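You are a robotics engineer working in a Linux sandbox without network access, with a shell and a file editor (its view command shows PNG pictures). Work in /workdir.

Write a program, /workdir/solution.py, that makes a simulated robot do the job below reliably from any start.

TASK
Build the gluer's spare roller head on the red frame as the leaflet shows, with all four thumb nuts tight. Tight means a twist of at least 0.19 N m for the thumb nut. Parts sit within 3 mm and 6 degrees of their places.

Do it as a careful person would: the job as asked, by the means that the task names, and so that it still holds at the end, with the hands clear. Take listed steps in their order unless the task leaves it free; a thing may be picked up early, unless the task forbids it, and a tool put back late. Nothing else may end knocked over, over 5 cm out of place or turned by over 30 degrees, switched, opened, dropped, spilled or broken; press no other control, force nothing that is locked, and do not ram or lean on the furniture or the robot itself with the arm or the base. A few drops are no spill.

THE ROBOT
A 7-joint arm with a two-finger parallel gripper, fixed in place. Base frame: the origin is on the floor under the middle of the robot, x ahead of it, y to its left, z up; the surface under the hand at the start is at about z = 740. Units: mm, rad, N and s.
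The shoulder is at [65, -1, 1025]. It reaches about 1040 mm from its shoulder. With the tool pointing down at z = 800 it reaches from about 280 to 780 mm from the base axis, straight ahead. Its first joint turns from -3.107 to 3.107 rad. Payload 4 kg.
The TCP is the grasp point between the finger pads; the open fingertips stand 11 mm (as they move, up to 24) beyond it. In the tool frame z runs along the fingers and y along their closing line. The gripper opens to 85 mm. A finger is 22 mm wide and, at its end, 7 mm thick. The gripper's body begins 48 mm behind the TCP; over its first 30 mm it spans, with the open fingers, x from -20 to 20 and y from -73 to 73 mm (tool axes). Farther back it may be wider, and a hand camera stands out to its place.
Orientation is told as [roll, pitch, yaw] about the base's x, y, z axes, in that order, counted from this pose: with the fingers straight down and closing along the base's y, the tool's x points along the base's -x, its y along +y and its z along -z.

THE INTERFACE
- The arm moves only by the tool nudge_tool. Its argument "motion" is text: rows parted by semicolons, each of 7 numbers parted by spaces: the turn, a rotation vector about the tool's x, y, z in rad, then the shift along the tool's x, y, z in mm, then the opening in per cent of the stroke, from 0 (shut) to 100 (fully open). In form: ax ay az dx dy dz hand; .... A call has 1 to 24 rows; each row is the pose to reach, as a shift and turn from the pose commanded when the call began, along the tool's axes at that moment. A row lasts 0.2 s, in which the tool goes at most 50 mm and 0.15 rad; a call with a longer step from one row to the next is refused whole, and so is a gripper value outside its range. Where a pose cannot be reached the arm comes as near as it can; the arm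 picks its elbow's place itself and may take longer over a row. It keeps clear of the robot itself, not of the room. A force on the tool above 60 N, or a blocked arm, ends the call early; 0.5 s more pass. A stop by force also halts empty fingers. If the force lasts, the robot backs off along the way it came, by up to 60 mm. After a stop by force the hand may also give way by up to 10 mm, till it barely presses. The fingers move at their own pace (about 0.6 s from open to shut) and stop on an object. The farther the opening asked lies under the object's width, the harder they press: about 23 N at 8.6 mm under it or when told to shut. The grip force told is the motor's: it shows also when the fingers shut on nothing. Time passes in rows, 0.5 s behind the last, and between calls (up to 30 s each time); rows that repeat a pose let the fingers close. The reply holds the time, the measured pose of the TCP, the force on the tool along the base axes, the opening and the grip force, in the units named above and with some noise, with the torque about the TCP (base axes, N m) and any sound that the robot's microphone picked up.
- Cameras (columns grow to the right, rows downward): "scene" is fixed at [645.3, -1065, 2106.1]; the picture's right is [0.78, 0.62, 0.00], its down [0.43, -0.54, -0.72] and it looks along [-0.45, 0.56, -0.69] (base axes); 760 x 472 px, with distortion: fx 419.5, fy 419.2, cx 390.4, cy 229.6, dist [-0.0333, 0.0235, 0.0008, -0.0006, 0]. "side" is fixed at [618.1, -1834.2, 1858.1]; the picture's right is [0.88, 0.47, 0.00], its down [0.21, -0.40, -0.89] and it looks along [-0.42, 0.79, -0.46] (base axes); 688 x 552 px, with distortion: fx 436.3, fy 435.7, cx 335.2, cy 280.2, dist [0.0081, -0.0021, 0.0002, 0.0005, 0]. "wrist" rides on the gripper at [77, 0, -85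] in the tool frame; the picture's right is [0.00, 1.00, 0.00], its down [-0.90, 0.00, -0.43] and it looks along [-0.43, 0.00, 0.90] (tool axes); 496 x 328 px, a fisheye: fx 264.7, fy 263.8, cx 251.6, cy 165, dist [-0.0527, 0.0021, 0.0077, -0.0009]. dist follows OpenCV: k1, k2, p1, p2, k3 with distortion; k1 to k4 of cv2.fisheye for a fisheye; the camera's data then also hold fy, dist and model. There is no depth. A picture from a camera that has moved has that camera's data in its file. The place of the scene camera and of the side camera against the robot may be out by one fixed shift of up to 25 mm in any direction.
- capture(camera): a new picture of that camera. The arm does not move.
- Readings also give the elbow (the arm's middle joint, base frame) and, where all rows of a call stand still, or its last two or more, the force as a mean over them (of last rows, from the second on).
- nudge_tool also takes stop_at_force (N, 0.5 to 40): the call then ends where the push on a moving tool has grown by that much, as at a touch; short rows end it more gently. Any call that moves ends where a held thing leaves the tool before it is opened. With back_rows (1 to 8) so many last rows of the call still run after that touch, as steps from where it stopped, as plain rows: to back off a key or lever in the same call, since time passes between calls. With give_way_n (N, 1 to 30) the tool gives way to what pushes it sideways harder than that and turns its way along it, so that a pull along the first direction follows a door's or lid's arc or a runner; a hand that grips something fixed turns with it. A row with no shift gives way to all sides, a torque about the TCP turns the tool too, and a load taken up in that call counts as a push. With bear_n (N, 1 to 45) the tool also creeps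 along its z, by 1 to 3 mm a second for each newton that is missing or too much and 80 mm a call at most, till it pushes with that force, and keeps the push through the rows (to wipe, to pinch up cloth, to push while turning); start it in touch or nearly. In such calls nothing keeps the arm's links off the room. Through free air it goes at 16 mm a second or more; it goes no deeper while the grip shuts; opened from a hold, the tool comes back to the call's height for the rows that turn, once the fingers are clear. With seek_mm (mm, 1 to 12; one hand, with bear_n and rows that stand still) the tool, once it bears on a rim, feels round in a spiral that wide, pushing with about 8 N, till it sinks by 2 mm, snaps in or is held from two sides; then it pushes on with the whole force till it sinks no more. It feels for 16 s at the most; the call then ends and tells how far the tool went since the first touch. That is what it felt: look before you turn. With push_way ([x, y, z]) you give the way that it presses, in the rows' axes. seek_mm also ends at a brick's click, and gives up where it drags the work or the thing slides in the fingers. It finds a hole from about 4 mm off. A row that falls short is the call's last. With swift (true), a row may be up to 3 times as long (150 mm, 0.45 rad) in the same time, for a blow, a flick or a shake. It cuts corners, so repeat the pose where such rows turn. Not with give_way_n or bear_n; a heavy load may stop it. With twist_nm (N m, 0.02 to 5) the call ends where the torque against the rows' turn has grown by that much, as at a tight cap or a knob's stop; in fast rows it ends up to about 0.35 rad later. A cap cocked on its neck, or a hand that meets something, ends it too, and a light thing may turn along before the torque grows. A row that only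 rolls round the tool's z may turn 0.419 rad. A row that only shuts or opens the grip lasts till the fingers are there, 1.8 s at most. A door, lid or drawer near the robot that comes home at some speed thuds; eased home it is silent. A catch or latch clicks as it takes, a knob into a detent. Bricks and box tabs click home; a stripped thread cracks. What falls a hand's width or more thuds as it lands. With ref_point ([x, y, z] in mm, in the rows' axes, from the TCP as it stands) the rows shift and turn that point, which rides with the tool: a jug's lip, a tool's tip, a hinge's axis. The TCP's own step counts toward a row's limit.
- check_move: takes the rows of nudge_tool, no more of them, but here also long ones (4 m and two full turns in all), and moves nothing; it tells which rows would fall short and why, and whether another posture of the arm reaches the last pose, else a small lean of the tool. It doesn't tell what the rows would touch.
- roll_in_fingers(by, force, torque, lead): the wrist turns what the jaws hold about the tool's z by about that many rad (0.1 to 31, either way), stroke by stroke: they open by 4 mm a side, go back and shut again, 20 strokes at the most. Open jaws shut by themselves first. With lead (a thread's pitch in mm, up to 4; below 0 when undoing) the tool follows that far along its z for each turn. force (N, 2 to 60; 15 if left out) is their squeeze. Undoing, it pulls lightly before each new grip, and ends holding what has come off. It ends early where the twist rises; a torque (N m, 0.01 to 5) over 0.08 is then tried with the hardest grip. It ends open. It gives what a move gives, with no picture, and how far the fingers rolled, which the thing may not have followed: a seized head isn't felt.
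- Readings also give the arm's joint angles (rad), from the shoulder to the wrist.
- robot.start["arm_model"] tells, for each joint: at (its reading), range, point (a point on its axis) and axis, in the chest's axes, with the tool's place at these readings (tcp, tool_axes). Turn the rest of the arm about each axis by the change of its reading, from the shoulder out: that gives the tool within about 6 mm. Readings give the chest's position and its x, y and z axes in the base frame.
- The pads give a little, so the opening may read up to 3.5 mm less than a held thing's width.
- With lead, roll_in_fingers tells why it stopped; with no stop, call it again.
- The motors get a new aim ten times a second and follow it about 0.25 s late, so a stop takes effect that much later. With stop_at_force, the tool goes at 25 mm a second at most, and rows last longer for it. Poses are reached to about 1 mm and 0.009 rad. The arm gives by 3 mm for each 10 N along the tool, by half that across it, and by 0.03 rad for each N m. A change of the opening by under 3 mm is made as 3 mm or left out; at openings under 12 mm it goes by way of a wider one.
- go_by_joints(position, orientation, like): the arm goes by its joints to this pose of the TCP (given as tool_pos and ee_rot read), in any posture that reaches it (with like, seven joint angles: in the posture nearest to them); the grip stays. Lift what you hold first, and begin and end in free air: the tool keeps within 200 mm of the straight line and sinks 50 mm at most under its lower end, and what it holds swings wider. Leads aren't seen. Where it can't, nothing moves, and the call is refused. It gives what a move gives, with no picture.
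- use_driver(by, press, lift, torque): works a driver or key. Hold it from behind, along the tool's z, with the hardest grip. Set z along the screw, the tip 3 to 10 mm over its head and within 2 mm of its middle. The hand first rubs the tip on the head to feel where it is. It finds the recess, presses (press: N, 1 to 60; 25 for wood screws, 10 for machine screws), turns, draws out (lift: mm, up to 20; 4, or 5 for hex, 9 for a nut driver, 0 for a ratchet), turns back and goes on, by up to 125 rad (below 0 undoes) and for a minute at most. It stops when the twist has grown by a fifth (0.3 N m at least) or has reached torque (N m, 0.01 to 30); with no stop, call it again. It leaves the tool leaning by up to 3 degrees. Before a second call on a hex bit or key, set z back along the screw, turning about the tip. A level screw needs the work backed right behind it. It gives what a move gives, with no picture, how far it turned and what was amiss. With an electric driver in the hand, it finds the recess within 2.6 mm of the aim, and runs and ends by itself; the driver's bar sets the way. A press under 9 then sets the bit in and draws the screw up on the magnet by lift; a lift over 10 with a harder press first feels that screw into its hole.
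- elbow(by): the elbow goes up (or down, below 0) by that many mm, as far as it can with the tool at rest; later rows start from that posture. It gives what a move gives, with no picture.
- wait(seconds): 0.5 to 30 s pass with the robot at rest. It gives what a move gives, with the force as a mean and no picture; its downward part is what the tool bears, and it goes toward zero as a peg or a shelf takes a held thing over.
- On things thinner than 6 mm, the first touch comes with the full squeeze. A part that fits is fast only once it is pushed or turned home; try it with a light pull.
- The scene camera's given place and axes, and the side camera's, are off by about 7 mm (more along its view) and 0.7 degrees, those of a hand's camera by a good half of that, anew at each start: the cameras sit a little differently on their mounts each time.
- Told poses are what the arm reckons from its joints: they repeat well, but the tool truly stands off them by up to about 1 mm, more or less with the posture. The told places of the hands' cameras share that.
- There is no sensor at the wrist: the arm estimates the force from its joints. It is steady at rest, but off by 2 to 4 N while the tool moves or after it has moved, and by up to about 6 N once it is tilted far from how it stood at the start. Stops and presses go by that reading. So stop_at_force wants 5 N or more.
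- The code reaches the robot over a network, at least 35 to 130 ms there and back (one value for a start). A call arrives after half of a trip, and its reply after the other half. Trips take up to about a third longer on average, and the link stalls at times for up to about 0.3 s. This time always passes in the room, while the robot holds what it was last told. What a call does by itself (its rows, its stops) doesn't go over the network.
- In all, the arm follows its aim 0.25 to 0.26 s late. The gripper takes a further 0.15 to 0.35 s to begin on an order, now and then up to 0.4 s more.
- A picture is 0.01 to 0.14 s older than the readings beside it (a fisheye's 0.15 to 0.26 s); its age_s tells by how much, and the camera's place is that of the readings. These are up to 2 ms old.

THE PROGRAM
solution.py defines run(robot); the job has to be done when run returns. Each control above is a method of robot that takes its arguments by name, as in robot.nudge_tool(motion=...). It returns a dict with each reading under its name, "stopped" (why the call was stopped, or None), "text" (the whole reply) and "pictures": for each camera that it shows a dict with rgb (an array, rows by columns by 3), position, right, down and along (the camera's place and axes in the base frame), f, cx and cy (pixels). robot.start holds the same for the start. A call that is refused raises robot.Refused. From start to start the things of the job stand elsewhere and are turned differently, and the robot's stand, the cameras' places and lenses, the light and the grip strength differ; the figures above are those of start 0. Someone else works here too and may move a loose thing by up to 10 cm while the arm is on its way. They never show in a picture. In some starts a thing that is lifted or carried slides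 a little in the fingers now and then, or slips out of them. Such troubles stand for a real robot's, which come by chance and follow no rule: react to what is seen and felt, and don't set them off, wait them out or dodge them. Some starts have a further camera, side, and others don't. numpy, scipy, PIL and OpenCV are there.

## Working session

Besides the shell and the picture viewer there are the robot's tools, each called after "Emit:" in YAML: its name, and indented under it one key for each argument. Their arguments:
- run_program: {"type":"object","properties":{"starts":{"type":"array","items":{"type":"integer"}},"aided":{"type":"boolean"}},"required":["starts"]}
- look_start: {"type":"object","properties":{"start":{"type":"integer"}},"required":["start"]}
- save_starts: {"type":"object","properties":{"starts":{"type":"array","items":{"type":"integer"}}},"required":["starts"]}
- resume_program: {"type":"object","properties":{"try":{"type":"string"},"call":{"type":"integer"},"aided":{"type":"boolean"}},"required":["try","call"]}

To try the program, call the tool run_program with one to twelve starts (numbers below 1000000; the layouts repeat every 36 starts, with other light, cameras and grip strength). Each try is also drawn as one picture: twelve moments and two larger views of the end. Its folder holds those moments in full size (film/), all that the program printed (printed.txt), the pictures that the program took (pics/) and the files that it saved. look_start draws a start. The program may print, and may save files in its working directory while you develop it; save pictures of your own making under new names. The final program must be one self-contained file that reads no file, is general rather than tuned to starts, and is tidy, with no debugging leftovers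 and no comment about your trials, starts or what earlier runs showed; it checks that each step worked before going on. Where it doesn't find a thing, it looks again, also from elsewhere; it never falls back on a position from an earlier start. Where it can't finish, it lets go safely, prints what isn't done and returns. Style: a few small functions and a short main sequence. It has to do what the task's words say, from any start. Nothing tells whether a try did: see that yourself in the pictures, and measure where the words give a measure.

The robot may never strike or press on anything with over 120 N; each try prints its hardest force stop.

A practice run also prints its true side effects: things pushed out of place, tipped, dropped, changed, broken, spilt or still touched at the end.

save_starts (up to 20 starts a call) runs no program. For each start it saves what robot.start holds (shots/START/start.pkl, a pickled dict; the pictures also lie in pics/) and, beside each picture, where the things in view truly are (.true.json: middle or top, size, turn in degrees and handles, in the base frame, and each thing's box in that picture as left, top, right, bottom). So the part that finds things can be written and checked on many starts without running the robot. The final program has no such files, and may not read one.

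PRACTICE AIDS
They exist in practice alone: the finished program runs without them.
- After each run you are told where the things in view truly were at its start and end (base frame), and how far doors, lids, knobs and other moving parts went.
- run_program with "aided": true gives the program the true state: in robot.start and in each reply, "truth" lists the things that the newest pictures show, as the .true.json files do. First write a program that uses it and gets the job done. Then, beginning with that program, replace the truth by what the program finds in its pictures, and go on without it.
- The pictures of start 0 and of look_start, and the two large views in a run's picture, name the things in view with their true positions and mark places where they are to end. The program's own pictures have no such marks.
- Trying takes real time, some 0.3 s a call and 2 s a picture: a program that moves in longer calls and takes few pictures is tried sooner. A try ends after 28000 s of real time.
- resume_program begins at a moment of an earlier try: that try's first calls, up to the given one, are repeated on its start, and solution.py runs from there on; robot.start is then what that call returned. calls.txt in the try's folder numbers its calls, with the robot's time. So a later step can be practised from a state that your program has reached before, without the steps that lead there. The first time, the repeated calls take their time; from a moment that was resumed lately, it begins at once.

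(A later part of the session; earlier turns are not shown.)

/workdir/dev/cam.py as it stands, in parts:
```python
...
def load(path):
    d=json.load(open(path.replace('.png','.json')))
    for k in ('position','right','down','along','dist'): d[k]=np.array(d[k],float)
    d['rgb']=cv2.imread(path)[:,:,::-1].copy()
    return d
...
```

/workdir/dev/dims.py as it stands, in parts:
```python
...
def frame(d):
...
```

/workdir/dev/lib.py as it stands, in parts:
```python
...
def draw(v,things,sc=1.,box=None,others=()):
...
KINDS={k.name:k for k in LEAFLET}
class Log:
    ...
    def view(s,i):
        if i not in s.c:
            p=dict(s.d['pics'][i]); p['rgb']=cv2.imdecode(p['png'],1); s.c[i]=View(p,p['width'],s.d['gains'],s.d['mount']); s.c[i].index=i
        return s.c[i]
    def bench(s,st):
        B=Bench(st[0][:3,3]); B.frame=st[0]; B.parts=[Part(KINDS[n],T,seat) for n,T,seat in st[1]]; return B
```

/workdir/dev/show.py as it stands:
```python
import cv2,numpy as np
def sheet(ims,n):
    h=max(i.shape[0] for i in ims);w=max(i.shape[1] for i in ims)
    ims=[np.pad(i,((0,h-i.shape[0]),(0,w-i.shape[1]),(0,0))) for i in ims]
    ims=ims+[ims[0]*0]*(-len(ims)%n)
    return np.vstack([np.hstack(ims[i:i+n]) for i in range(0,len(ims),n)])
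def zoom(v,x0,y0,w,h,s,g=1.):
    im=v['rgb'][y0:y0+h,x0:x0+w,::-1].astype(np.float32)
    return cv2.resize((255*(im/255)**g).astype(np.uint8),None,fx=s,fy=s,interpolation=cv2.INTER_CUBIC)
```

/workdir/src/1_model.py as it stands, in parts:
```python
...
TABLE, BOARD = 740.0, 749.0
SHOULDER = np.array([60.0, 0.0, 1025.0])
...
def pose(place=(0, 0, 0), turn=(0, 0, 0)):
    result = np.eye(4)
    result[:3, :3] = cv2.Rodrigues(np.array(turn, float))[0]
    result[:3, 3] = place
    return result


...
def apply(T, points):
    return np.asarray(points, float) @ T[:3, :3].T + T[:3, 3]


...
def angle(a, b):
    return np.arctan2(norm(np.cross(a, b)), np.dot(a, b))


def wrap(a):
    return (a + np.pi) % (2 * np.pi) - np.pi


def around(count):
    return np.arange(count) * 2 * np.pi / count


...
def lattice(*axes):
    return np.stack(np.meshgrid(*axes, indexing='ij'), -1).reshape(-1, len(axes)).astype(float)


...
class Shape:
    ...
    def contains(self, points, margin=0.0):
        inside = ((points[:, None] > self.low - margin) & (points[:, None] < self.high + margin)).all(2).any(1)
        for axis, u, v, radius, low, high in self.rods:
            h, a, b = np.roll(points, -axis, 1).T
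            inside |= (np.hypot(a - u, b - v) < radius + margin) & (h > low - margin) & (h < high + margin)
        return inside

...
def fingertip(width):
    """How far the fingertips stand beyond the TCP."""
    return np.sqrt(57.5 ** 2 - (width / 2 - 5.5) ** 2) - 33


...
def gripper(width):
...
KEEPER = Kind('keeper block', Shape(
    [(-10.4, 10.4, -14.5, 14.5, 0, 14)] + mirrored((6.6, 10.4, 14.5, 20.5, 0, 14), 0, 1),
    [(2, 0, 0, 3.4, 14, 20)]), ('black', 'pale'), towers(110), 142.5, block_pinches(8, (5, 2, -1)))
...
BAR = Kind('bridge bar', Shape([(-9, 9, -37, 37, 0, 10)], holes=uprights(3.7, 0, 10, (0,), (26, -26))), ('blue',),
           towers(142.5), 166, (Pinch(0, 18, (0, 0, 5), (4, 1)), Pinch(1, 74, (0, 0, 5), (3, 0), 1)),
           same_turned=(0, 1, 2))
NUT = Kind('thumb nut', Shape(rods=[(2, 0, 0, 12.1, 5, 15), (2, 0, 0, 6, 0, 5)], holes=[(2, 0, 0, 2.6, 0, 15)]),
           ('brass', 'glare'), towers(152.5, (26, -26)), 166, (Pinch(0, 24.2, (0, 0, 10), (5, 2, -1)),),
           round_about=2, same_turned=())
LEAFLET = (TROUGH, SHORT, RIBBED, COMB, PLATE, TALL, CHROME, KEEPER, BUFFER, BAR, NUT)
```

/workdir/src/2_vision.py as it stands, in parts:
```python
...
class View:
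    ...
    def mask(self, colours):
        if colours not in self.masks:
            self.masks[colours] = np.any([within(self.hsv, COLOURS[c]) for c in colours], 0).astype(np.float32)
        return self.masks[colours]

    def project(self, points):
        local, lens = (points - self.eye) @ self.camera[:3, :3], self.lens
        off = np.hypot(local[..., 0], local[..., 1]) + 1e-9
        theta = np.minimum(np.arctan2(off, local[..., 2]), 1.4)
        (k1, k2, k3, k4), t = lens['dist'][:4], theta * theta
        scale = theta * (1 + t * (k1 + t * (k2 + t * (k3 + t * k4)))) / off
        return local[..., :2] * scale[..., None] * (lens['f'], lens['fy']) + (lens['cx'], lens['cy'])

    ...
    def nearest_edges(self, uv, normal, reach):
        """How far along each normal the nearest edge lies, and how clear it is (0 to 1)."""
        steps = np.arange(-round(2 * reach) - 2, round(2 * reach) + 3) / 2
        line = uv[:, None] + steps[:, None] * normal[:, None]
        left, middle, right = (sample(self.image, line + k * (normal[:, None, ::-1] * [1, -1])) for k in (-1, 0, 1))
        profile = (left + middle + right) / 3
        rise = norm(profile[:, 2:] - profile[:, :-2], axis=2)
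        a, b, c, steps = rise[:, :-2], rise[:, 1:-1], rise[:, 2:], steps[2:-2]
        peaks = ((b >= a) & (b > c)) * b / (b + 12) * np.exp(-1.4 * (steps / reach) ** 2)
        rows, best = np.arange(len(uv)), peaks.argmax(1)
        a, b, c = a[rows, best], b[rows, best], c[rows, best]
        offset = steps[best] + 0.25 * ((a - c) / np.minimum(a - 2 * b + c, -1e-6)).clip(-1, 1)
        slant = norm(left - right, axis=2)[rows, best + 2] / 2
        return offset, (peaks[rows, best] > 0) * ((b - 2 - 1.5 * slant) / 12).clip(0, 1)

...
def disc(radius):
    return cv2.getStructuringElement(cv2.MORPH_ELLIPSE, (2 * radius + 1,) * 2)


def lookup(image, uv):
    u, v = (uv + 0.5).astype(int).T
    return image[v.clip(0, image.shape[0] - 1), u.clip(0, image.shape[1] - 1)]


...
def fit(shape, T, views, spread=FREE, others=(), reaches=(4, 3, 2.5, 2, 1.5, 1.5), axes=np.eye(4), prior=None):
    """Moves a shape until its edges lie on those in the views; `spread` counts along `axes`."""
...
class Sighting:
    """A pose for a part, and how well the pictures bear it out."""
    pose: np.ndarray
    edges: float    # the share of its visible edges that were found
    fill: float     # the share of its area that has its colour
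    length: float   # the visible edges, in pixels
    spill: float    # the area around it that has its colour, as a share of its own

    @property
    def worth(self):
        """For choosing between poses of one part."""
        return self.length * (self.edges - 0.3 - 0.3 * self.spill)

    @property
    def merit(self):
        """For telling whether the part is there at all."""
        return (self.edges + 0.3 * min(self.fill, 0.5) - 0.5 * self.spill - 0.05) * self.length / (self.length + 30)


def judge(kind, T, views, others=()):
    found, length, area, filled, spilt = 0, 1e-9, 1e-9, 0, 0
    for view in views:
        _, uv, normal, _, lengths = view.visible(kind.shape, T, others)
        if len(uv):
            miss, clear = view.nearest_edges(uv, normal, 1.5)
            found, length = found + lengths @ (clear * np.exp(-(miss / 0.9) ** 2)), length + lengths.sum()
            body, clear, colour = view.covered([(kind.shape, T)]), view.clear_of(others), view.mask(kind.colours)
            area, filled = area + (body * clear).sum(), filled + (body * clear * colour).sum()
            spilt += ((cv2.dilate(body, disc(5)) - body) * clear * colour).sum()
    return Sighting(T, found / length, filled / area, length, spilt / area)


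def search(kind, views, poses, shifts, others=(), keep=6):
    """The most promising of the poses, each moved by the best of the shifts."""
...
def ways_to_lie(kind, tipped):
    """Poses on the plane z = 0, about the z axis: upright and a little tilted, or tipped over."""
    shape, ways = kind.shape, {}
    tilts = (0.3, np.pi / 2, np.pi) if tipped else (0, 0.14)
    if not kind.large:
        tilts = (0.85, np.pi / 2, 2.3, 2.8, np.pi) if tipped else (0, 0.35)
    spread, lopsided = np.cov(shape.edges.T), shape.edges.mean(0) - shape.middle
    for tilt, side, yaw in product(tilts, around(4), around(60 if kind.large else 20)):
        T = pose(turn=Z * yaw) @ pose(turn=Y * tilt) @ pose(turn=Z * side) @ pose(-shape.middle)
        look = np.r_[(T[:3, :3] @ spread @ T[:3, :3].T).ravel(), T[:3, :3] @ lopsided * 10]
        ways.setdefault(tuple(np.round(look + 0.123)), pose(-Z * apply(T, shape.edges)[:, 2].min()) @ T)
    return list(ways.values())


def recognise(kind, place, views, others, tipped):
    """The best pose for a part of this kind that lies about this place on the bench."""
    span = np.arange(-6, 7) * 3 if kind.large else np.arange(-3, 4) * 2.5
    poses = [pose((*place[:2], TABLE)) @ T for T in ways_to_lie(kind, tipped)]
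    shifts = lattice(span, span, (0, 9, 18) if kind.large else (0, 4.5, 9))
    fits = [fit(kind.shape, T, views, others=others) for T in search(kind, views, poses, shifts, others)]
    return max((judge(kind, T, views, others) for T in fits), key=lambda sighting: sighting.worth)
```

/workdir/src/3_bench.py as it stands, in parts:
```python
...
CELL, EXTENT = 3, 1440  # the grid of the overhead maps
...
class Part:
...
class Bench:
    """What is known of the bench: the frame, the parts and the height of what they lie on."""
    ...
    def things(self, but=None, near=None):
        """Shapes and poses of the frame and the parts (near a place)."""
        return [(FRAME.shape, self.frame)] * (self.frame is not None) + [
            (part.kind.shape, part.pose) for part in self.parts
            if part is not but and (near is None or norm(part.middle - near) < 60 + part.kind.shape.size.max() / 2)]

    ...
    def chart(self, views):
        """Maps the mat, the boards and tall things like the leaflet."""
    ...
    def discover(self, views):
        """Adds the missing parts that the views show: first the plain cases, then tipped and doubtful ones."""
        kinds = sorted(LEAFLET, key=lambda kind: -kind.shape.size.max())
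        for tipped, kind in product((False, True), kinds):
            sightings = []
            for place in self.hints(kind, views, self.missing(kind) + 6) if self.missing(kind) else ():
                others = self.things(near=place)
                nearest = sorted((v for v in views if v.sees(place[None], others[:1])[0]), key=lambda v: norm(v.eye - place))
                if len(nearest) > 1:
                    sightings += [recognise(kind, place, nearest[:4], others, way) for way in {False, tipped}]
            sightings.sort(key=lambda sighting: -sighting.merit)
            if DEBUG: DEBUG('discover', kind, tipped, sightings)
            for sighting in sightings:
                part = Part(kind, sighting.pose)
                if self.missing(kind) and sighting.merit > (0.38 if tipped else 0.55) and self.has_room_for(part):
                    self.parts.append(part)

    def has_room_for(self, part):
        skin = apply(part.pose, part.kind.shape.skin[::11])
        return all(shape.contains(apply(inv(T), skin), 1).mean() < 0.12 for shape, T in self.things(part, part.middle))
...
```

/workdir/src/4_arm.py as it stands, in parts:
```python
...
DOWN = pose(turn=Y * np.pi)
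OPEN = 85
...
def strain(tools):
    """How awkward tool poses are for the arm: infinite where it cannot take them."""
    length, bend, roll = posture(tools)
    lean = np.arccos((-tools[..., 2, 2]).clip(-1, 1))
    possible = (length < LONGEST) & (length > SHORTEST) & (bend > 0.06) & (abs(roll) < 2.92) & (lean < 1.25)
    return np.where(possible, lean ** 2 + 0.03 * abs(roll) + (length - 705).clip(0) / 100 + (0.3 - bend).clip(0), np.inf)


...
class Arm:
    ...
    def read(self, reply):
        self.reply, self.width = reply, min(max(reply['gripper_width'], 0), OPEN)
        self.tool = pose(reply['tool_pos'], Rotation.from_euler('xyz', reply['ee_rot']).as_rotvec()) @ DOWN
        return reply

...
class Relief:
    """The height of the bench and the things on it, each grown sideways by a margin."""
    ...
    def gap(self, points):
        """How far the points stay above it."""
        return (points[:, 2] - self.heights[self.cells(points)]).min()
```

View /workdir/pics/a.png

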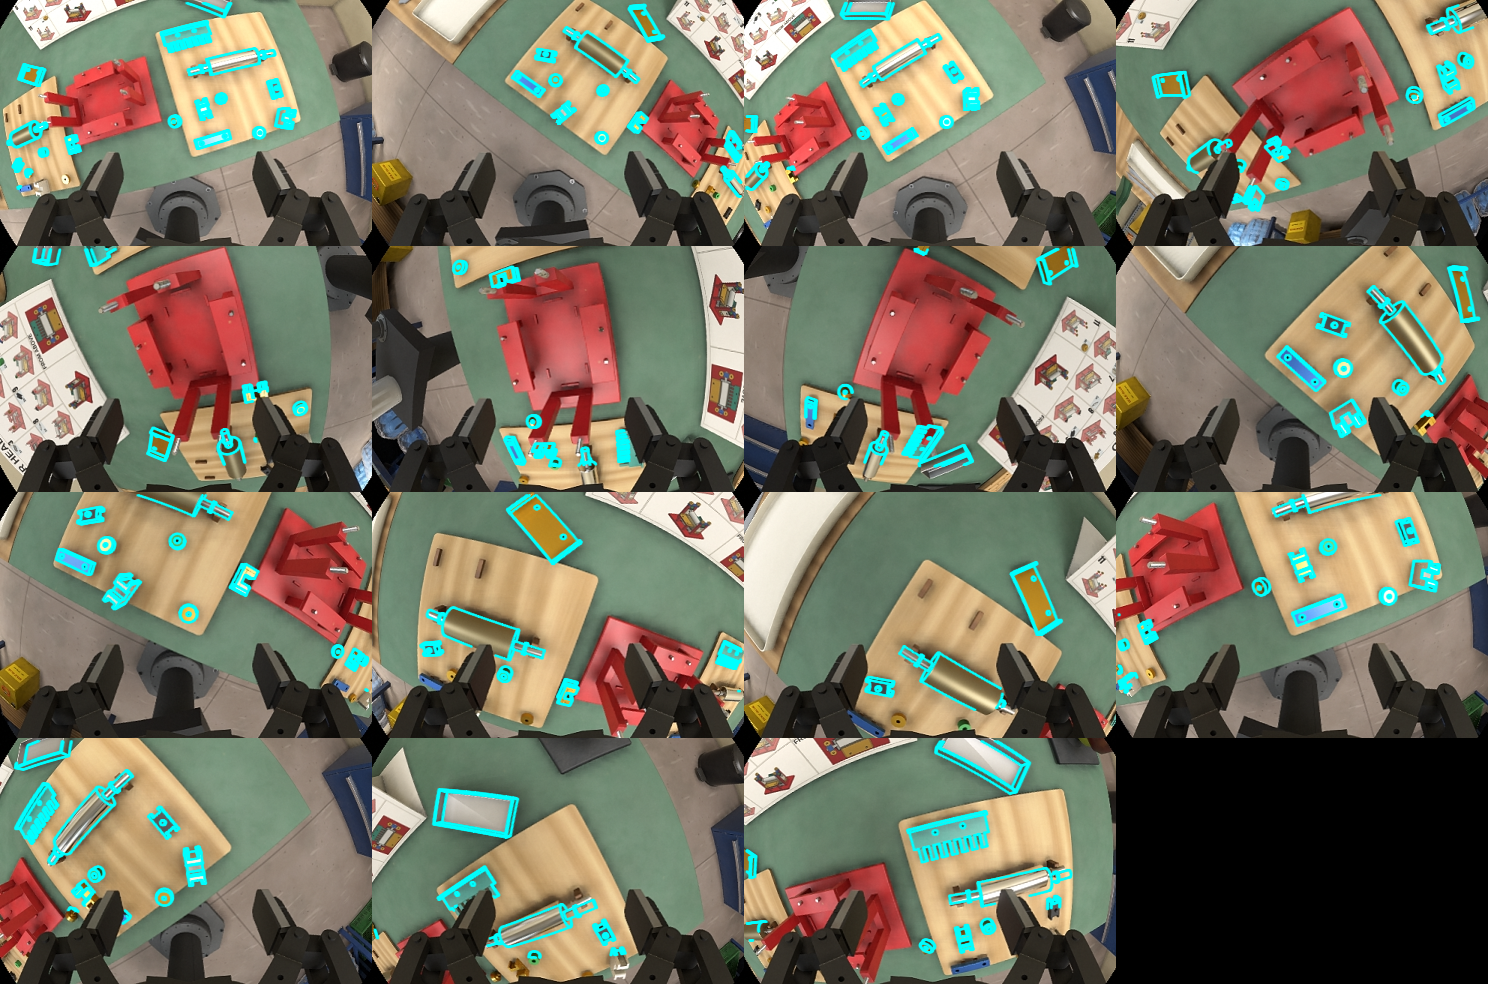

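```bash
cd /workdir && cat dev/par.sh dev/t4.py; cat > dev/t7.py <<'E'
from lib import *
import json
s=int(sys.argv[1]); L=Log(f'00[89]_start{s}'); st=[n for n in L.notes if n[1]=='state'][0]; B=L.bench(st[2])
truth={}
for f in glob.glob(f'/workdir/shots/{s}/pics/*.true.json'):
    d=json.load(open(f))
    for t in (d if isinstance(d,list) else d.get('things',d)): truth[(t['name'],tuple(t['centre']))]=t
exec(open('dev/try7.py').read())
S=[];out=[];t0=time.process_time();res=[]
for n in L.notes:
    if n[1]!='close': continue
    p=[q for q in B.parts if np.allclose(q.pose,n[3])][0]; V=[L.view(i) for i in n[4]]; k=p.kind
    sg=pinpoint(k,p.pose,V,B.things(p,p.middle)); p.pose=sg.pose; res.append((k.name,sg.pose,n[4]))
    c=[t for t in truth.values() if k.name in t['name']]; tilt=np.degrees(np.arccos(np.clip(p.pose[2,2],-1,1)))
    if k.round_about==0: tilt=np.degrees(np.arcsin(p.pose[2,0]))
    msg=f'{s} {k.name[:10]:10} m{sg.merit:.2f} e{sg.edges:.2f} tilt {tilt:.0f} z{apply(p.pose,k.shape.skin)[:,2].min():.1f}'; bad=sg.merit<.5
    if c:
        t=min(c,key=lambda t:norm(t['centre']-p.middle)); d=p.middle-t['centre']
        yaw=np.degrees(np.arctan2(p.pose[1,0],p.pose[0,0])); dy=(yaw-t['yaw']+90)%180-90
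        msg+=f" | tilt {t['tilt']} d {np.round(d,1)} dyaw {dy:.0f}"
        bad|=norm(d)>2.2 or (k.round_about!=2 and abs(dy)>2.5) or (k.round_about!=0 and abs(min(tilt,180-tilt)-min(t['tilt'],180-t['tilt']))>4)
        if k.round_about is None and k is not BAR: bad|=abs(tilt-t['tilt'])>4
    else: bad|=tilt>5
    if bad:
        print(msg); S+=[cv2.resize(draw(v,[(k.shape,p.pose)],2. ,120 if k.large else 45),(165,165),interpolation=cv2.INTER_AREA) for v in V]; S+=[S[0]*0]*(3-len(V))
print(s,'cpu',round(time.process_time()-t0))
pickle.dump(S,open(f'/tmp/s{s}.pkl','wb')); pickle.dump(res,open(f'dev/res{s}.pkl','wb'))
E
cat > dev/try7.py <<'E'
def pinpoint(kind,T,views,others):
    shape=kind.shape; place=apply(T,shape.middle)
    best=max([judge(kind,fit(shape,T,views,others=others),views,others)]+[recognise(kind,place,views,others,tipped) for tipped in (False,True)],key=lambda s:s.worth)
    for _ in range(3):
        T=best.pose; c=pose(shape.middle)
        var=[T@pose(a*d) for a in np.eye(3) for d in (-10,-5,5,10)]+[T@c@pose(turn=a*d)@inv(c) for a in np.eye(3) for d in (-np.pi/2,-.4,.4,np.pi/2,np.pi)]
        new=max((judge(kind,fit(shape,v,views,others=others,reaches=(6,4,3,2.5,2,1.5,1.5)),views,others) for v in var),key=lambda s:s.worth)
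        gain=new.worth-best.worth
        if gain>0: best=new
        if gain<.03*abs(best.worth): break
    return best
E
cat > dev/sh7.py <<'E'
from lib import *
cv2.imwrite('pics/b.png',sheet(sum([pickle.load(open(f'/tmp/s{s}.pkl','rb')) for s in sys.argv[1:]],[]),9))
E
time dev/par.sh dev/t7.py 0 3 4 11 12 14 16 17 19; python dev/sh7.py 0 3 4 11 12 14 16 17 19
```

```text
#!/bin/bash
# par.sh script a b c ... : runs the script on each argument, two at a time
s=$1; shift; printf '%s\n' "$@" | xargs -P2 -I{} sh -c "timeout 280 python $s {} > /tmp/par_{}.txt 2>&1"; for a in "$@"; do cut -c1-250 /tmp/par_$a.txt; done
from lib import *
import lib
MO=pickle.load(open('dev/mounts.pkl','rb'))
NAME={PLATE:'brass feed plate'}
ims=[]
for s in map(int,sys.argv[1:]):
    A,V=survey_views(s); T,m=calibrate(MO[s][0],V); t0=time.time()
    B=Bench(T[:3,3]); B.frame=T; B.chart(V)
    def err(kind,T):
        tr=[t for t in A[0]['truth'] if t['name']==NAME.get(kind,kind.name)]
        return min([norm(apply(T,kind.shape.middle)-t['centre']) for t in tr]+[999])
    def dbg(kind,tipped,S):
        n=B.missing(kind)
        if n and (tipped or len(S)<n or S[n-1].merit<.55 or any(err(kind,r.pose)>4 for r in S[:n]) and kind is not NUT or len(S)>n and S[n].merit>.42):
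            print(' ',s,kind.name[:8],tipped,n,' '.join(f"[{min(99,err(kind,r.pose)):.0f} t{np.degrees(angle(r.pose[:3,2],Z)):.0f} m{r.merit*100:.0f} e{r.edges*100:.0f} f{r.fill*100:.0f} s{r.spill*100:.0f}]" for r in S[:n+1]))
    lib.DEBUG=dbg; B.discover(V)
    print(s,'%.0fs'%(time.time()-t0),'missing',[k.name for k in LEAFLET if B.missing(k)],'bad',[(p.kind.name,round(err(p.kind,p.pose))) for p in B.parts if p.kind is not NUT and err(p.kind,p.pose)>2.6])
    im=np.dstack([B.area*90,B.bare*120,np.clip((B.ground-740)*8,0,255)]).astype(np.uint8)
    for p in B.parts:
        q=((apply(p.pose,p.kind.shape.skin)[:,:2]-B.corner)/CELL).astype(int); im[q[:,1],q[:,0]]=255
    ims.append(im[::-1][60:450,20:])
cv2.imwrite(f'pics/m{sys.argv[1]}.png',sheet(ims,3))
0 keeper blo m0.72 e0.64 tilt 180 z743.3 | tilt 0 d [-0.3 -0.7 -5.7] dyaw 0
0 short bear m0.56 e0.48 tilt 90 z740.5 | tilt 90 d [-0.2 -0.4  1.1] dyaw -73
0 thumb nut  m0.72 e0.66 tilt 15 z740.7
0 cpu 44
3 thumb nut  m0.71 e0.66 tilt 15 z740.4
3 green buff m-0.04 e0.01 tilt 112 z733.5 | tilt 0 d [-12.1  -1.8 -11.9] dyaw -70
3 cpu 43
4 cpu 39
11 thumb nut  m0.74 e0.68 tilt 49 z740.3
11 cpu 42
12 cpu 42
14 thumb nut  m0.38 e0.30 tilt 35 z740.7
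14 short bear m0.00 e0.06 tilt 133 z713.0 | tilt 0 d [-33.8 -23.1 -24. ] dyaw -89
14 cpu 45
16 thumb nut  m0.64 e0.56 tilt 179 z740.3
16 thumb nut  m0.74 e0.69 tilt 13 z740.8
16 cpu 45
17 cpu 40
19 thumb nut  m0.63 e0.57 tilt 90 z739.8
19 short bear m0.75 e0.67 tilt 90 z739.9 | tilt 90 d [ 0.3 -0.8  0.4] dyaw 39
19 cpu 42
real	3m34.467s
user	6m21.113s
sys	0m3.855s
```

View /workdir/pics/b.png

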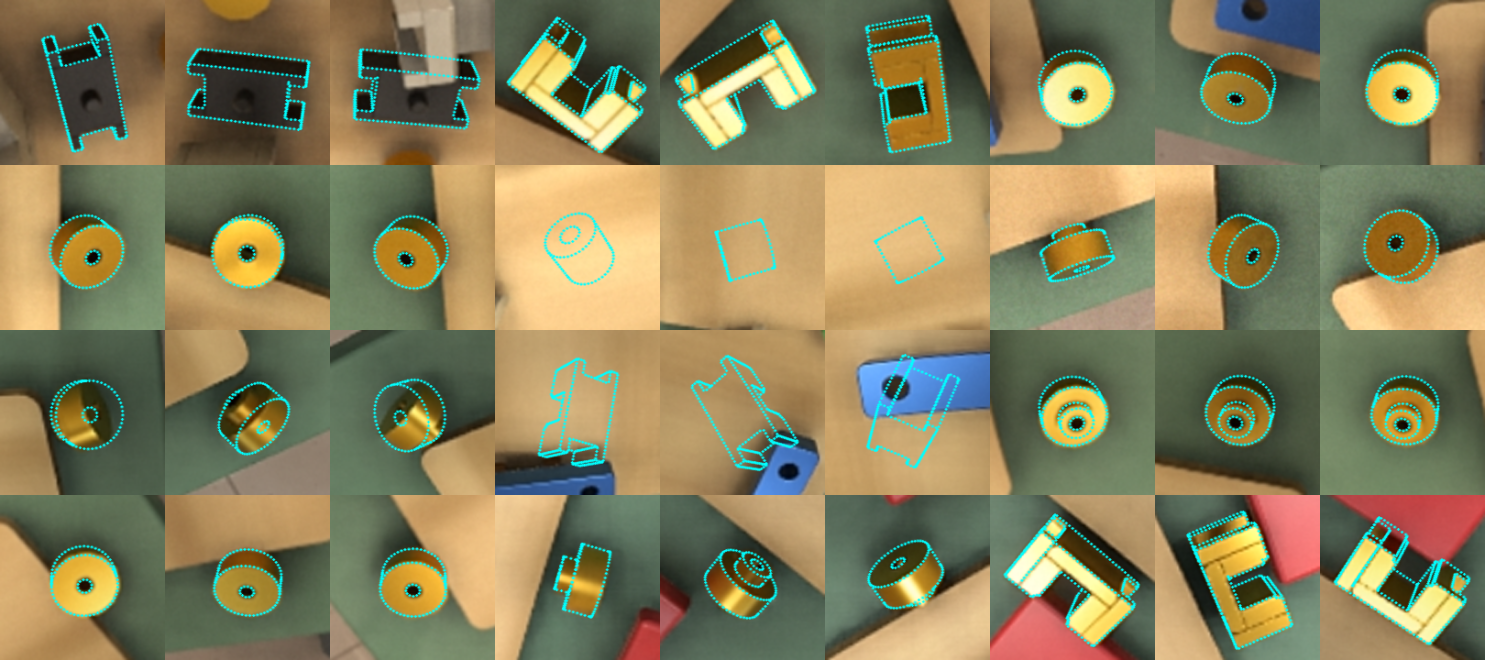

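```bash
cd /workdir && python - <<'E'
import re
s=open('src/2_vision.py').read()
old=s[s.index('def recognise('):]
new='''def candidates(kind, place, views, others, tipped, keep=6):
    """Fitted poses for a part of this kind that lies about this place on the bench."""
    span = np.arange(-6, 7) * 3 if kind.large else np.arange(-4, 5) * 2.5
    poses = [pose((*place[:2], TABLE)) @ T for T in ways_to_lie(kind, tipped)]
    shifts = lattice(span, span, (0, 9, 18) if kind.large else (0, 4.5, 9))
    return [fit(kind.shape, T, views, others=others) for T in search(kind, views, poses, shifts, others, keep)]


def neighbours(kind, T, views, others):
    """Fitted poses that are easily taken for this one."""
    middle = pose(kind.shape.middle)
    moves = [pose(axis * by) for axis, by in product((X, Y, Z), (-10, -5, 5, 10))]
    moves += [middle @ pose(turn=axis * by) @ inv(middle) for axis, by in product((X, Y, Z), (-1.57, -0.4, 0.4, 1.57, 3.14))]
    return [fit(kind.shape, T @ move, views, others=others, reaches=(6, 4, 3, 2.5, 2, 1.5, 1.5)) for move in moves]
'''
open('src/2_vision.py','w').write(s.replace(old,new))
s=open('src/3_bench.py').read()
s=s.replace("""sightings += [recognise(kind, place, nearest[:4], others, way) for way in {False, tipped}]""",
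"""sightings += [self.likeliest(kind, candidates(kind, place, nearest[:4], others, way), nearest[:4], others)
                                  for way in {False, tipped}]""")
s=s.replace("""    def has_room_for(""","""    def likeliest(self, kind, poses, views, others):
        \"\"\"The pose that the views bear out best, unless it lies sunk into the bench or floats over it.\"\"\"
        floor = cv2.erode(np.float32(self.ground).clip(0, BOARD), disc(3))

        def worth(sighting):
            edges = apply(sighting.pose, kind.shape.edges)
            sunk = (lookup(floor, (edges[:, :2] - self.corner) / CELL) - edges[:, 2]).max()
            return sighting.worth - 0.02 * sighting.length * np.clip(max(sunk - 2, -sunk - 20), 0, 10)
        return max((judge(kind, T, views, others) for T in poses), key=worth)

    def pinpoint(self, part, views):
        \"\"\"Finds a part's pose anew from near views, and tells its merit.\"\"\"
        kind, others = part.kind, self.things(part, part.middle)
        for _ in range(3):
            before = part.pose
            poses = [fit(kind.shape, before, views, others=others), *neighbours(kind, before, views, others)]
            poses += [T for way in (False, True) for T in candidates(kind, part.middle, views, others, way, 10)]
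            best = self.likeliest(kind, poses, views, others)
            part.pose = best.pose
            if best.edges < judge(kind, poses[0], views, others).edges + 0.02:
                break
        return best.merit

    def has_room_for(""")
open('src/3_bench.py','w').write(s)
s=open('dev/t7.py').read()
s=s.replace("exec(open('dev/try7.py').read())","B.chart([L.view(i) for i in range(st[0])])")
s=s.replace("sg=pinpoint(k,p.pose,V,B.things(p,p.middle)); p.pose=sg.pose;","B.pinpoint(p,V); sg=judge(k,p.pose,V,B.things(p,p.middle));")
s=s.replace("pickle.dump(res,","pickle.dump((B.frame,B.corner,B.ground,B.bare,B.area,res),")
open('dev/t7.py','w').write(s)
E
time dev/par.sh dev/t7.py 0 3 4 11 12 14 16 17 19; python dev/sh7.py 0 3 4 11 12 14 16 17 19
```

```text
0 short bear m0.56 e0.48 tilt 90 z740.5 | tilt 90 d [-0.2 -0.4  1.1] dyaw -76
0 thumb nut  m0.72 e0.66 tilt 15 z740.7
0 cpu 64
3 thumb nut  m0.71 e0.66 tilt 15 z740.4
3 green buff m-0.03 e0.01 tilt 127 z747.3 | tilt 0 d [-12.  -10.7   2.7] dyaw -17
3 cpu 64
4 cpu 62
11 thumb nut  m0.74 e0.69 tilt 49 z740.3
11 cpu 65
12 cpu 64
14 thumb nut  m0.37 e0.29 tilt 35 z740.6
14 short bear m-0.01 e0.05 tilt 131 z748.2 | tilt 0 d [19.6 -2.3 11.1] dyaw -69
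14 cpu 70
16 thumb nut  m0.64 e0.56 tilt 179 z740.2
16 thumb nut  m0.74 e0.69 tilt 13 z740.8
16 keeper blo m0.57 e0.49 tilt 152 z738.1 | tilt 29 d [ 3.   0.1 -5.5] dyaw -0
16 cpu 66
17 cpu 62
19 thumb nut  m0.63 e0.57 tilt 90 z739.8
19 short bear m0.75 e0.67 tilt 90 z739.9 | tilt 90 d [ 0.3 -0.8  0.4] dyaw 38
19 cpu 84
real	5m56.682s
user	10m12.744s
sys	0m7.107s
```

```bash
cd /workdir && cat > dev/t8.py <<'E'
from lib import *
S=[]
for s,name,test in ((14,'thumb nut',lambda T:.7<T[2,2]<.9),(16,'keeper block',lambda T:T[2,2]<0)):
    L=Log(f'009_start{s}'); fr,co,gr,ba,ar,res=pickle.load(open(f'dev/res{s}.pkl','rb'))
    n,T,idx=[r for r in res if r[0]==name and test(r[1])][0]; k=KINDS[n]; V=[L.view(i) for i in idx]
    print(s,np.round(T[:3,3]),np.round(T[:3,2],2))
    for v in V:
        c=v.project(apply(T,k.shape.middle)).astype(int); S.append(cv2.resize(v.lens['rgb'][c[1]-45:c[1]+45,c[0]-45:c[0]+45,::-1],(250,250),interpolation=cv2.INTER_CUBIC))
    R=[]
    for w in ways_to_lie(k,True)+ways_to_lie(k,False):
        if k is NUT and abs(w[2,2])>.1: continue
        if k is KEEPER: w=T@pose((0,0,7))@pose(turn=Y*np.pi)@pose((0,0,-7))
        else: w=pose((*apply(T,k.shape.middle)[:2],740))@w
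        R.append(judge(k,fit(k.shape,w,V,reaches=(8,6,4,3,2.5,2,1.5,1.5)),V))
        if k is KEEPER: break
    b=max(R,key=lambda r:r.worth); a=judge(k,T,V)
    for r in (a,b): print('  ',round(r.worth,1),round(r.edges,2),round(r.fill,2),round(r.spill,2),round(r.length),np.round(r.pose[:3,2],2),np.round(apply(r.pose,k.shape.middle),1))
    S+=[cv2.resize(draw(v,[(k.shape,b.pose)],3.,45),(250,250),interpolation=cv2.INTER_AREA) for v in V]
cv2.imwrite('pics/a.png',sheet(S,6))
E
python dev/t8.py
```

```text
14 [ 621. -155.  744.] [-0.06 -0.57  0.82]
   -7.2 0.29 0.62 0.01 608 [-0.06 -0.57  0.82] [ 620.4 -159.7  750.2]
   102.1 0.47 0.67 0.05 660 [0.45 0.89 0.01] [ 619.5 -162.6  752.3]
16 [117. 484. 757.] [ 0.43  0.2  -0.88]
   189.0 0.49 0.6 0.01 1032 [ 0.43  0.2  -0.88] [121.  486.1 748.5]
   187.3 0.46 0.6 0.01 1176 [-0.43 -0.2   0.88] [118.5 484.9 753.7]
```

View /workdir/pics/a.png

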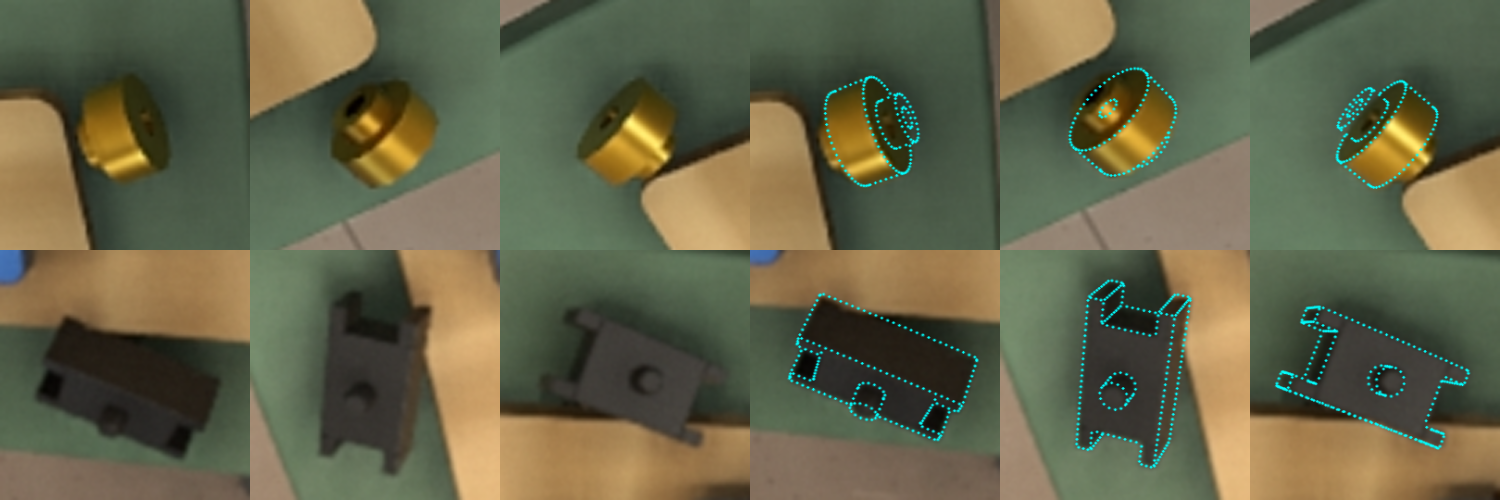

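```bash
cd /workdir && python - <<'E'
s=open('src/2_vision.py').read()
s=s.replace("""        return offset, (peaks[rows, best] > 0) * ((b - 2 - 1.5 * slant) / 12).clip(0, 1)""",
"""        contrast = (profile[rows, best + 2].max(1) / 12).clip(4, 12)
        return offset, (peaks[rows, best] > 0) * ((b - 2 - 1.5 * slant) / contrast).clip(0, 1)""")
s=s.replace("""    spill: float    # the area around it that has its colour, as a share of its own
""","""    spill: float    # the area around it that has its colour, as a share of its own
    bare: float     # the share of its area that looks like the bench
""")
s=s.replace("(self.edges - 0.3 - 0.3 * self.spill)","(self.edges - 0.25 - 0.5 * self.spill - 0.5 * self.bare)")
s=s.replace("found, length, area, filled, spilt = 0, 1e-9, 1e-9, 0, 0","found, length, area, filled, spilt, bare = 0, 1e-9, 1e-9, 0, 0, 0")
s=s.replace("""    return Sighting(T, found / length, filled / area, length, spilt / area)""","""            bare += (body * clear * (1 - colour) * view.mask(('mat', 'wood'))).sum()
    return Sighting(T, found / length, filled / area, length, spilt / area, bare / area)""")
open('src/2_vision.py','w').write(s)
s=open('dev/t8.py').read()
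s=s.replace("round(r.spill,2),","round(r.spill,2),round(r.bare,2),").replace("for r in (a,b):","""R.sort(key=lambda r:-r.worth)
    if k is NUT:
        print([ (np.round(x[:3,2],1),round(judge(k,x,V).worth)) for x in candidates(k,apply(T,k.shape.middle),V,(),True,10)])
    for r in [a]+R[:6]:""")
open('dev/t8.py','w').write(s)
E
python dev/t8.py
```

```text
14 [ 621. -155.  744.] [-0.06 -0.57  0.82]
[(array([-0.3,  0.2, -0.9]), -89), (array([0.5, 0.6, 0.6]), -68), (array([-0. , -0.7,  0.8]), -8), (array([ 0.2, -0.3, -0.9]), -91), (array([ 0.6, -0.5,  0.6]), -83), (array([ 0.2, -0.3, -0.9]), -97), (array([ 0.2, -0.4, -0.9]), -98), (array([-0.1, -0.6,  0.8]), -1), (array([-0.7,  0.1,  0.7]), -62), (array([-0.6, -0.1,  0.8]), -33)]
   10.7 0.34 0.62 0.01 0.13 608 [-0.06 -0.57  0.82] [ 620.4 -159.7  750.2]
   142.7 0.53 0.67 0.06 0.06 660 [0.45 0.89 0.01] [ 619.5 -162.6  752.3]
   142.1 0.53 0.67 0.06 0.07 660 [0.45 0.89 0.01] [ 619.5 -162.6  752.3]
   -18.0 0.26 0.69 0.02 0.05 678 [ 0.56  0.82 -0.1 ] [ 620.  -161.4  752.7]
   -90.5 0.18 0.67 0.04 0.07 690 [ 0.08  0.99 -0.15] [ 621.2 -160.9  756. ]
   -91.5 0.16 0.68 0.05 0.06 624 [-0.16  0.94  0.32] [ 620.5 -160.   753.5]
   -114.6 0.16 0.65 0.09 0.08 635 [0.95 0.31 0.05] [ 619.4 -161.   750.9]
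16 [117. 484. 757.] [ 0.43  0.2  -0.88]
   273.7 0.57 0.6 0.01 0.11 1032 [ 0.43  0.2  -0.88] [121.  486.1 748.5]
   283.6 0.55 0.6 0.01 0.11 1179 [-0.43 -0.2   0.88] [118.5 484.9 753.7]
```

```bash
cd /workdir && python - <<'E'
s=open('src/2_vision.py').read()
s=s.replace("np.cov(shape.edges.T), shape.edges.mean(0) - shape.middle","np.cov(shape.edges.T), shape.edges.mean(0) + shape.skin.mean(0) - 2 * shape.middle")
open('src/2_vision.py','w').write(s)
E
python dev/t8.py; python - <<'E'
import sys; sys.path.insert(0,'dev')
from lib import *
for k in LEAFLET: print(k.name,len(ways_to_lie(k,False)),len(ways_to_lie(k,True)),np.round(k.shape.edges.mean(0)+k.shape.skin.mean(0)-2*k.shape.middle,2))
print(len(gripper(20).skin))
E
```

```text
14 [ 621. -155.  744.] [-0.06 -0.57  0.82]
[(array([-0.4, -0.9, -0. ]), 274), (array([-0.4, -0.9, -0. ]), 274), (array([-0.3,  0.2, -0.9]), -89), (array([0.5, 0.6, 0.6]), -68), (array([-0. , -0.7,  0.8]), -8), (array([ 0.2, -0.3, -0.9]), -91), (array([ 0.6, -0.5,  0.6]), -83), (array([ 0.2, -0.3, -0.9]), -97), (array([ 0.2, -0.4, -0.9]), -98), (array([-0.1, -0.6,  0.8]), -1)]
   10.7 0.34 0.62 0.01 0.13 608 [-0.06 -0.57  0.82] [ 620.4 -159.7  750.2]
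   275.5 0.69 0.71 0.02 0.01 638 [-0.45 -0.89 -0.01] [ 621.8 -158.2  752.4]
   274.3 0.69 0.71 0.02 0.01 638 [-0.45 -0.89 -0.01] [ 621.8 -158.2  752.4]
   273.4 0.69 0.71 0.02 0.01 638 [-0.45 -0.89 -0.01] [ 621.8 -158.2  752.4]
   272.9 0.69 0.71 0.02 0.01 638 [-0.45 -0.89 -0.01] [ 621.8 -158.2  752.4]
   142.7 0.53 0.67 0.06 0.06 660 [0.45 0.89 0.01] [ 619.5 -162.6  752.3]
   142.1 0.53 0.67 0.06 0.07 660 [0.45 0.89 0.01] [ 619.5 -162.6  752.3]
16 [117. 484. 757.] [ 0.43  0.2  -0.88]
   273.7 0.57 0.6 0.01 0.11 1032 [ 0.43  0.2  -0.88] [121.  486.1 748.5]
   283.6 0.55 0.6 0.01 0.11 1179 [-0.43 -0.2   0.88] [118.5 484.9 753.7]
glue trough 150 270 [ 0.    0.   -4.22]
short bearing block 50 170 [ 0.   -0.    1.22]
ribbed glue roller 90 91 [ 0.   -0.01  0.  ]
stripper comb 300 540 [ 0.    6.03 -8.09]
feed plate 300 540 [-0.   -1.09 -6.73]
tall bearing block 50 170 [0.   0.   5.67]
chrome roller 90 91 [ 0. -0.  0.]
keeper block 50 170 [ 0.    0.   -4.28]
green buffer 21 71 [-0. -0.  0.]
bridge bar 150 210 [ 0. -0.  0.]
thumb nut 21 81 [-0.    0.    0.78]
30052
```

```bash
cd /workdir && python - <<'E'
s=open('src/3_bench.py').read()
s=s.replace("""            return sighting.worth - 0.02 * sighting.length * np.clip(max(sunk - 2, -sunk - 20), 0, 10)""",
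"""            doubt = np.clip(max(sunk - 2, -sunk - 20), 0, 10) + (sighting.pose[2, 2] < -0.5)
            return sighting.worth - 0.025 * doubt * sighting.length""")
open('src/3_bench.py','w').write(s)
E
cat > src/6_plan.py <<'E'


# ---------------------------------------------------------------- choosing grasps

APPROACH = 25  # the last stretch to a grasp runs along the fingers


@dataclass(eq=False)
class Grasp:
    tool: np.ndarray  # in the part's axes
    width: float
    cost: float


@dataclass(eq=False)
class Hold:
    """The gripper on a part, somewhere on the bench."""
    grasp: Grasp
    pose: np.ndarray
    opening: float  # with which the fingers come and go
    cost: float

    @property
    def tool(self):
        return self.pose @ self.grasp.tool


@lru_cache
def grasps(kind):
    found, skin = [], kind.shape.skin[::1 + len(kind.shape.skin) // 2000]
    swings = np.radians(np.arange(-50, 51, 10)) if kind.large else wrap(around(24))
    for pinch in kind.pinches:
        square = pose(pinch.middle, Z * np.pi / 2 * (1 - pinch.axis)) @ DOWN
        for flip, swing, depth, shift in product((0, np.pi), swings, pinch.depths, (0, 5, -5)):
            tool = square @ pose(turn=Z * flip) @ pose(turn=Y * swing) @ pose((shift, 0, depth - fingertip(pinch.width)))
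            if not gripper(round(pinch.width + 3)).contains(apply(inv(tool), skin), 0.5).any():
                cost = pinch.cost + 0.15 * pinch.depths.index(depth) + 0.06 * abs(shift) + 0.3 * abs(np.sin(2 * swing))
                found.append(Grasp(tool, pinch.width, cost))
    return found


@lru_cache
def aliases(kind):
    """The turns that leave a part looking the same."""
    middle, axes = pose(kind.shape.middle), np.eye(3)
    spins = [axes[0] * 0] if kind.round_about is None else around(24)[:, None] * axes[kind.round_about]
    halves = [axes[0] * 0] + [np.pi * axes[axis] for axis in kind.same_turned]
    return [middle @ pose(turn=spin) @ pose(turn=half) @ inv(middle) for spin, half in product(spins, halves)]


@lru_cache
def sweep(width, opening):
    """Points of the gripper as it comes in open and then shuts."""
    shut, wide = (np.vstack([skin[skin[:, 2] > -20], skin[::7]])
                  for skin in (gripper(round(w)).skin for w in (width, opening)))
    return np.vstack([shut, wide, wide[::3] - Z * APPROACH / 2, wide[::3] - Z * APPROACH])


class Stance:
    """A part at one place, and how the gripper can get at it there; `poses` are its variants with their costs."""

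    def __init__(self, kind, poses, reliefs, headroom=45):
        self.grasps, self.reliefs, self.holds = grasps(kind), reliefs, {}
        self.poses = np.array([T @ alias for (T, _), alias in product(poses, aliases(kind))])
        self.tools = self.poses @ np.array([grasp.tool for grasp in self.grasps])[:, None]
        self.costs = strain(self.tools) + np.repeat([cost for _, cost in poses], len(aliases(kind)))
        self.costs[np.isinf(strain(pose(Z * headroom) @ self.tools) + strain(self.tools @ pose(-Z * APPROACH)))] = np.inf

    def hold(self, index):
        """The easiest hold with one of the grasps."""
        if index not in self.holds:
            grasp, costs = self.grasps[index], self.costs[index]
            best = Hold(grasp, None, OPEN, np.inf)
            for option, play in product(np.argsort(costs), (14, 7)):
                if costs[option] >= best.cost:
                    break
                opening, tool = min(grasp.width + play, OPEN), self.tools[index, option]
                points = sweep(grasp.width, opening)
                if all(self.reliefs[0].gap(apply(tool, some)) > 1 for some in (points[::97], points)):
                    cost = costs[option] + 0.3 * (play < 10) + 0.1 * np.clip(3 - self.reliefs[1].gap(apply(tool, points)), 0, 5)
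                    best = min(best, Hold(grasp, self.poses[option], opening, cost), key=lambda hold: hold.cost)
            self.holds[index] = best
        return self.holds[index]


def transfer(start, end, limit=np.inf):
    """The cost and the two holds of the easiest way to carry a part from one stance to another."""
    bounds = start.costs.min(1) + end.costs.min(1) + [grasp.cost for grasp in start.grasps]
    best = (limit, None, None)
    for index in np.argsort(bounds):
        if bounds[index] >= best[0]:
            break
        if end.hold(index).cost < best[0]:
            cost = start.grasps[index].cost + start.hold(index).cost + end.hold(index).cost
            best = min(best, (cost, start.hold(index), end.hold(index)), key=lambda way: way[0])
    return best


def seated(kind, frame, seat, reliefs):
    """The stance at a seat, or as little above it as lets the gripper in."""
    poses = [(frame @ pose(seat + Z * rise), 0.04 * rise) for rise in np.arange(0, kind.slide + 1, 2)]
    stance = Stance(kind, poses, reliefs, max(kind.entry - seat[2] + 10, 25))
    if kind is NUT:
        stance.costs[stance.tools[..., 2, 2] > -0.999] = np.inf
    return stance
E
cat > dev/t9.py <<'E'
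from lib import *
import json
def truth_bench(s):
    truth={}
    for f in glob.glob(f'/workdir/shots/{s}/pics/*.true.json'):
        d=json.load(open(f))
        for t in (d if isinstance(d,list) else d.get('things',d)): truth[(t['name'],tuple(t['centre']))]=t
    return list(truth.values())
def load(s):
    fr,co,gr,ba,ar,res=pickle.load(open(f'dev/res{s}.pkl','rb'))
    B=Bench(fr[:3,3]); B.corner=co; B.frame=fr; B.ground=gr; B.bare=ba; B.area=ar; B.parts=[Part(KINDS[n],T) for n,T,_ in res]
    return B
def desc(h):
    if h is None: return '-'
    g=h.grasp.tool; return f"w{h.grasp.width:.0f} o{h.opening:.0f} lean{np.degrees(angle(h.tool[:3,2],-Z)):.0f} c{h.cost:.1f}"
if __name__=='__main__':
  s=int(sys.argv[1]); B=load(s); t0=time.time(); out=[]
  for k in LEAFLET:
    for seat in k.seats:
        p=[p for p in B.parts if p.kind is k and p.seat is None][0]
        R=[Relief(B,m,p) for m in (1,4)]
        a=Stance(k,[(p.pose,0)],R); b=seated(k,B.frame,seat,R)
        c,h1,h2=transfer(a,b)
        if h1 is None: out.append(f'{k.name[:6]} r{norm(p.middle[:2]-SHOULDER[:2]):.0f} t{np.degrees(angle(p.pose[:3,2],Z)):.0f} NONE pick[{desc(transfer(a,a)[1])}] seat[{desc(transfer(b,b)[1])}]')
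        elif c>1.5 or len(sys.argv)>2: out.append(f'{k.name[:6]} {c:.1f} [{desc(h1)}] [{desc(h2)}] rise{h2.pose[2,3]-740-seat[2]:.0f}')
        p.pose=B.frame@pose(seat); p.seat=seat
  print(s,f'{time.time()-t0:.0f}s',*out,sep='\n  ')
E
time python dev/t9.py 17 all
```

```text
17
  18s
  glue t r823 t5 NONE pick[w58 o72 lean26 c0.2] seat[w58 o72 lean0 c1.6]
  short  1.5 [w21 o35 lean1 c0.0] [w21 o35 lean0 c1.4] rise22
  short  1.5 [w21 o35 lean18 c0.1] [w21 o35 lean0 c1.4] rise22
  ribbed 1.3 [w47 o61 lean4 c0.0] [w47 o61 lean0 c1.2] rise18
  stripp 0.8 [w4 o18 lean17 c0.1] [w4 o18 lean20 c0.2] rise0
  feed p r808 t13 NONE pick[w50 o64 lean17 c0.1] seat[w50 o64 lean0 c0.0]
  tall b 0.5 [w21 o35 lean0 c0.0] [w21 o35 lean0 c0.5] rise0
  tall b 0.6 [w21 o35 lean0 c0.0] [w21 o35 lean0 c0.5] rise0
  chrome 0.0 [w36 o50 lean3 c0.0] [w36 o50 lean0 c0.0] rise0
  keeper 0.4 [w21 o35 lean0 c0.0] [w21 o35 lean0 c0.0] rise0
  keeper 0.2 [w21 o35 lean1 c0.0] [w21 o35 lean0 c0.0] rise0
  green  0.1 [w20 o34 lean1 c0.0] [w20 o34 lean0 c0.0] rise0
  green  0.2 [w20 o34 lean0 c0.0] [w20 o34 lean0 c0.0] rise0
  bridge 0.2 [w18 o32 lean1 c0.0] [w18 o32 lean0 c0.0] rise0
  bridge 0.2 [w18 o32 lean1 c0.0] [w18 o32 lean0 c0.0] rise0
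  thumb  0.3 [w24 o38 lean1 c0.0] [w24 o38 lean0 c0.0] rise0
  thumb  0.0 [w24 o38 lean0 c0.0] [w24 o38 lean0 c0.0] rise0
  thumb  0.0 [w24 o38 lean1 c0.0] [w24 o38 lean0 c0.0] rise0
  thumb  0.0 [w24 o38 lean2 c0.0] [w24 o38 lean0 c0.0] rise0
real	0m18.245s
user	0m18.008s
sys	0m0.155s
```

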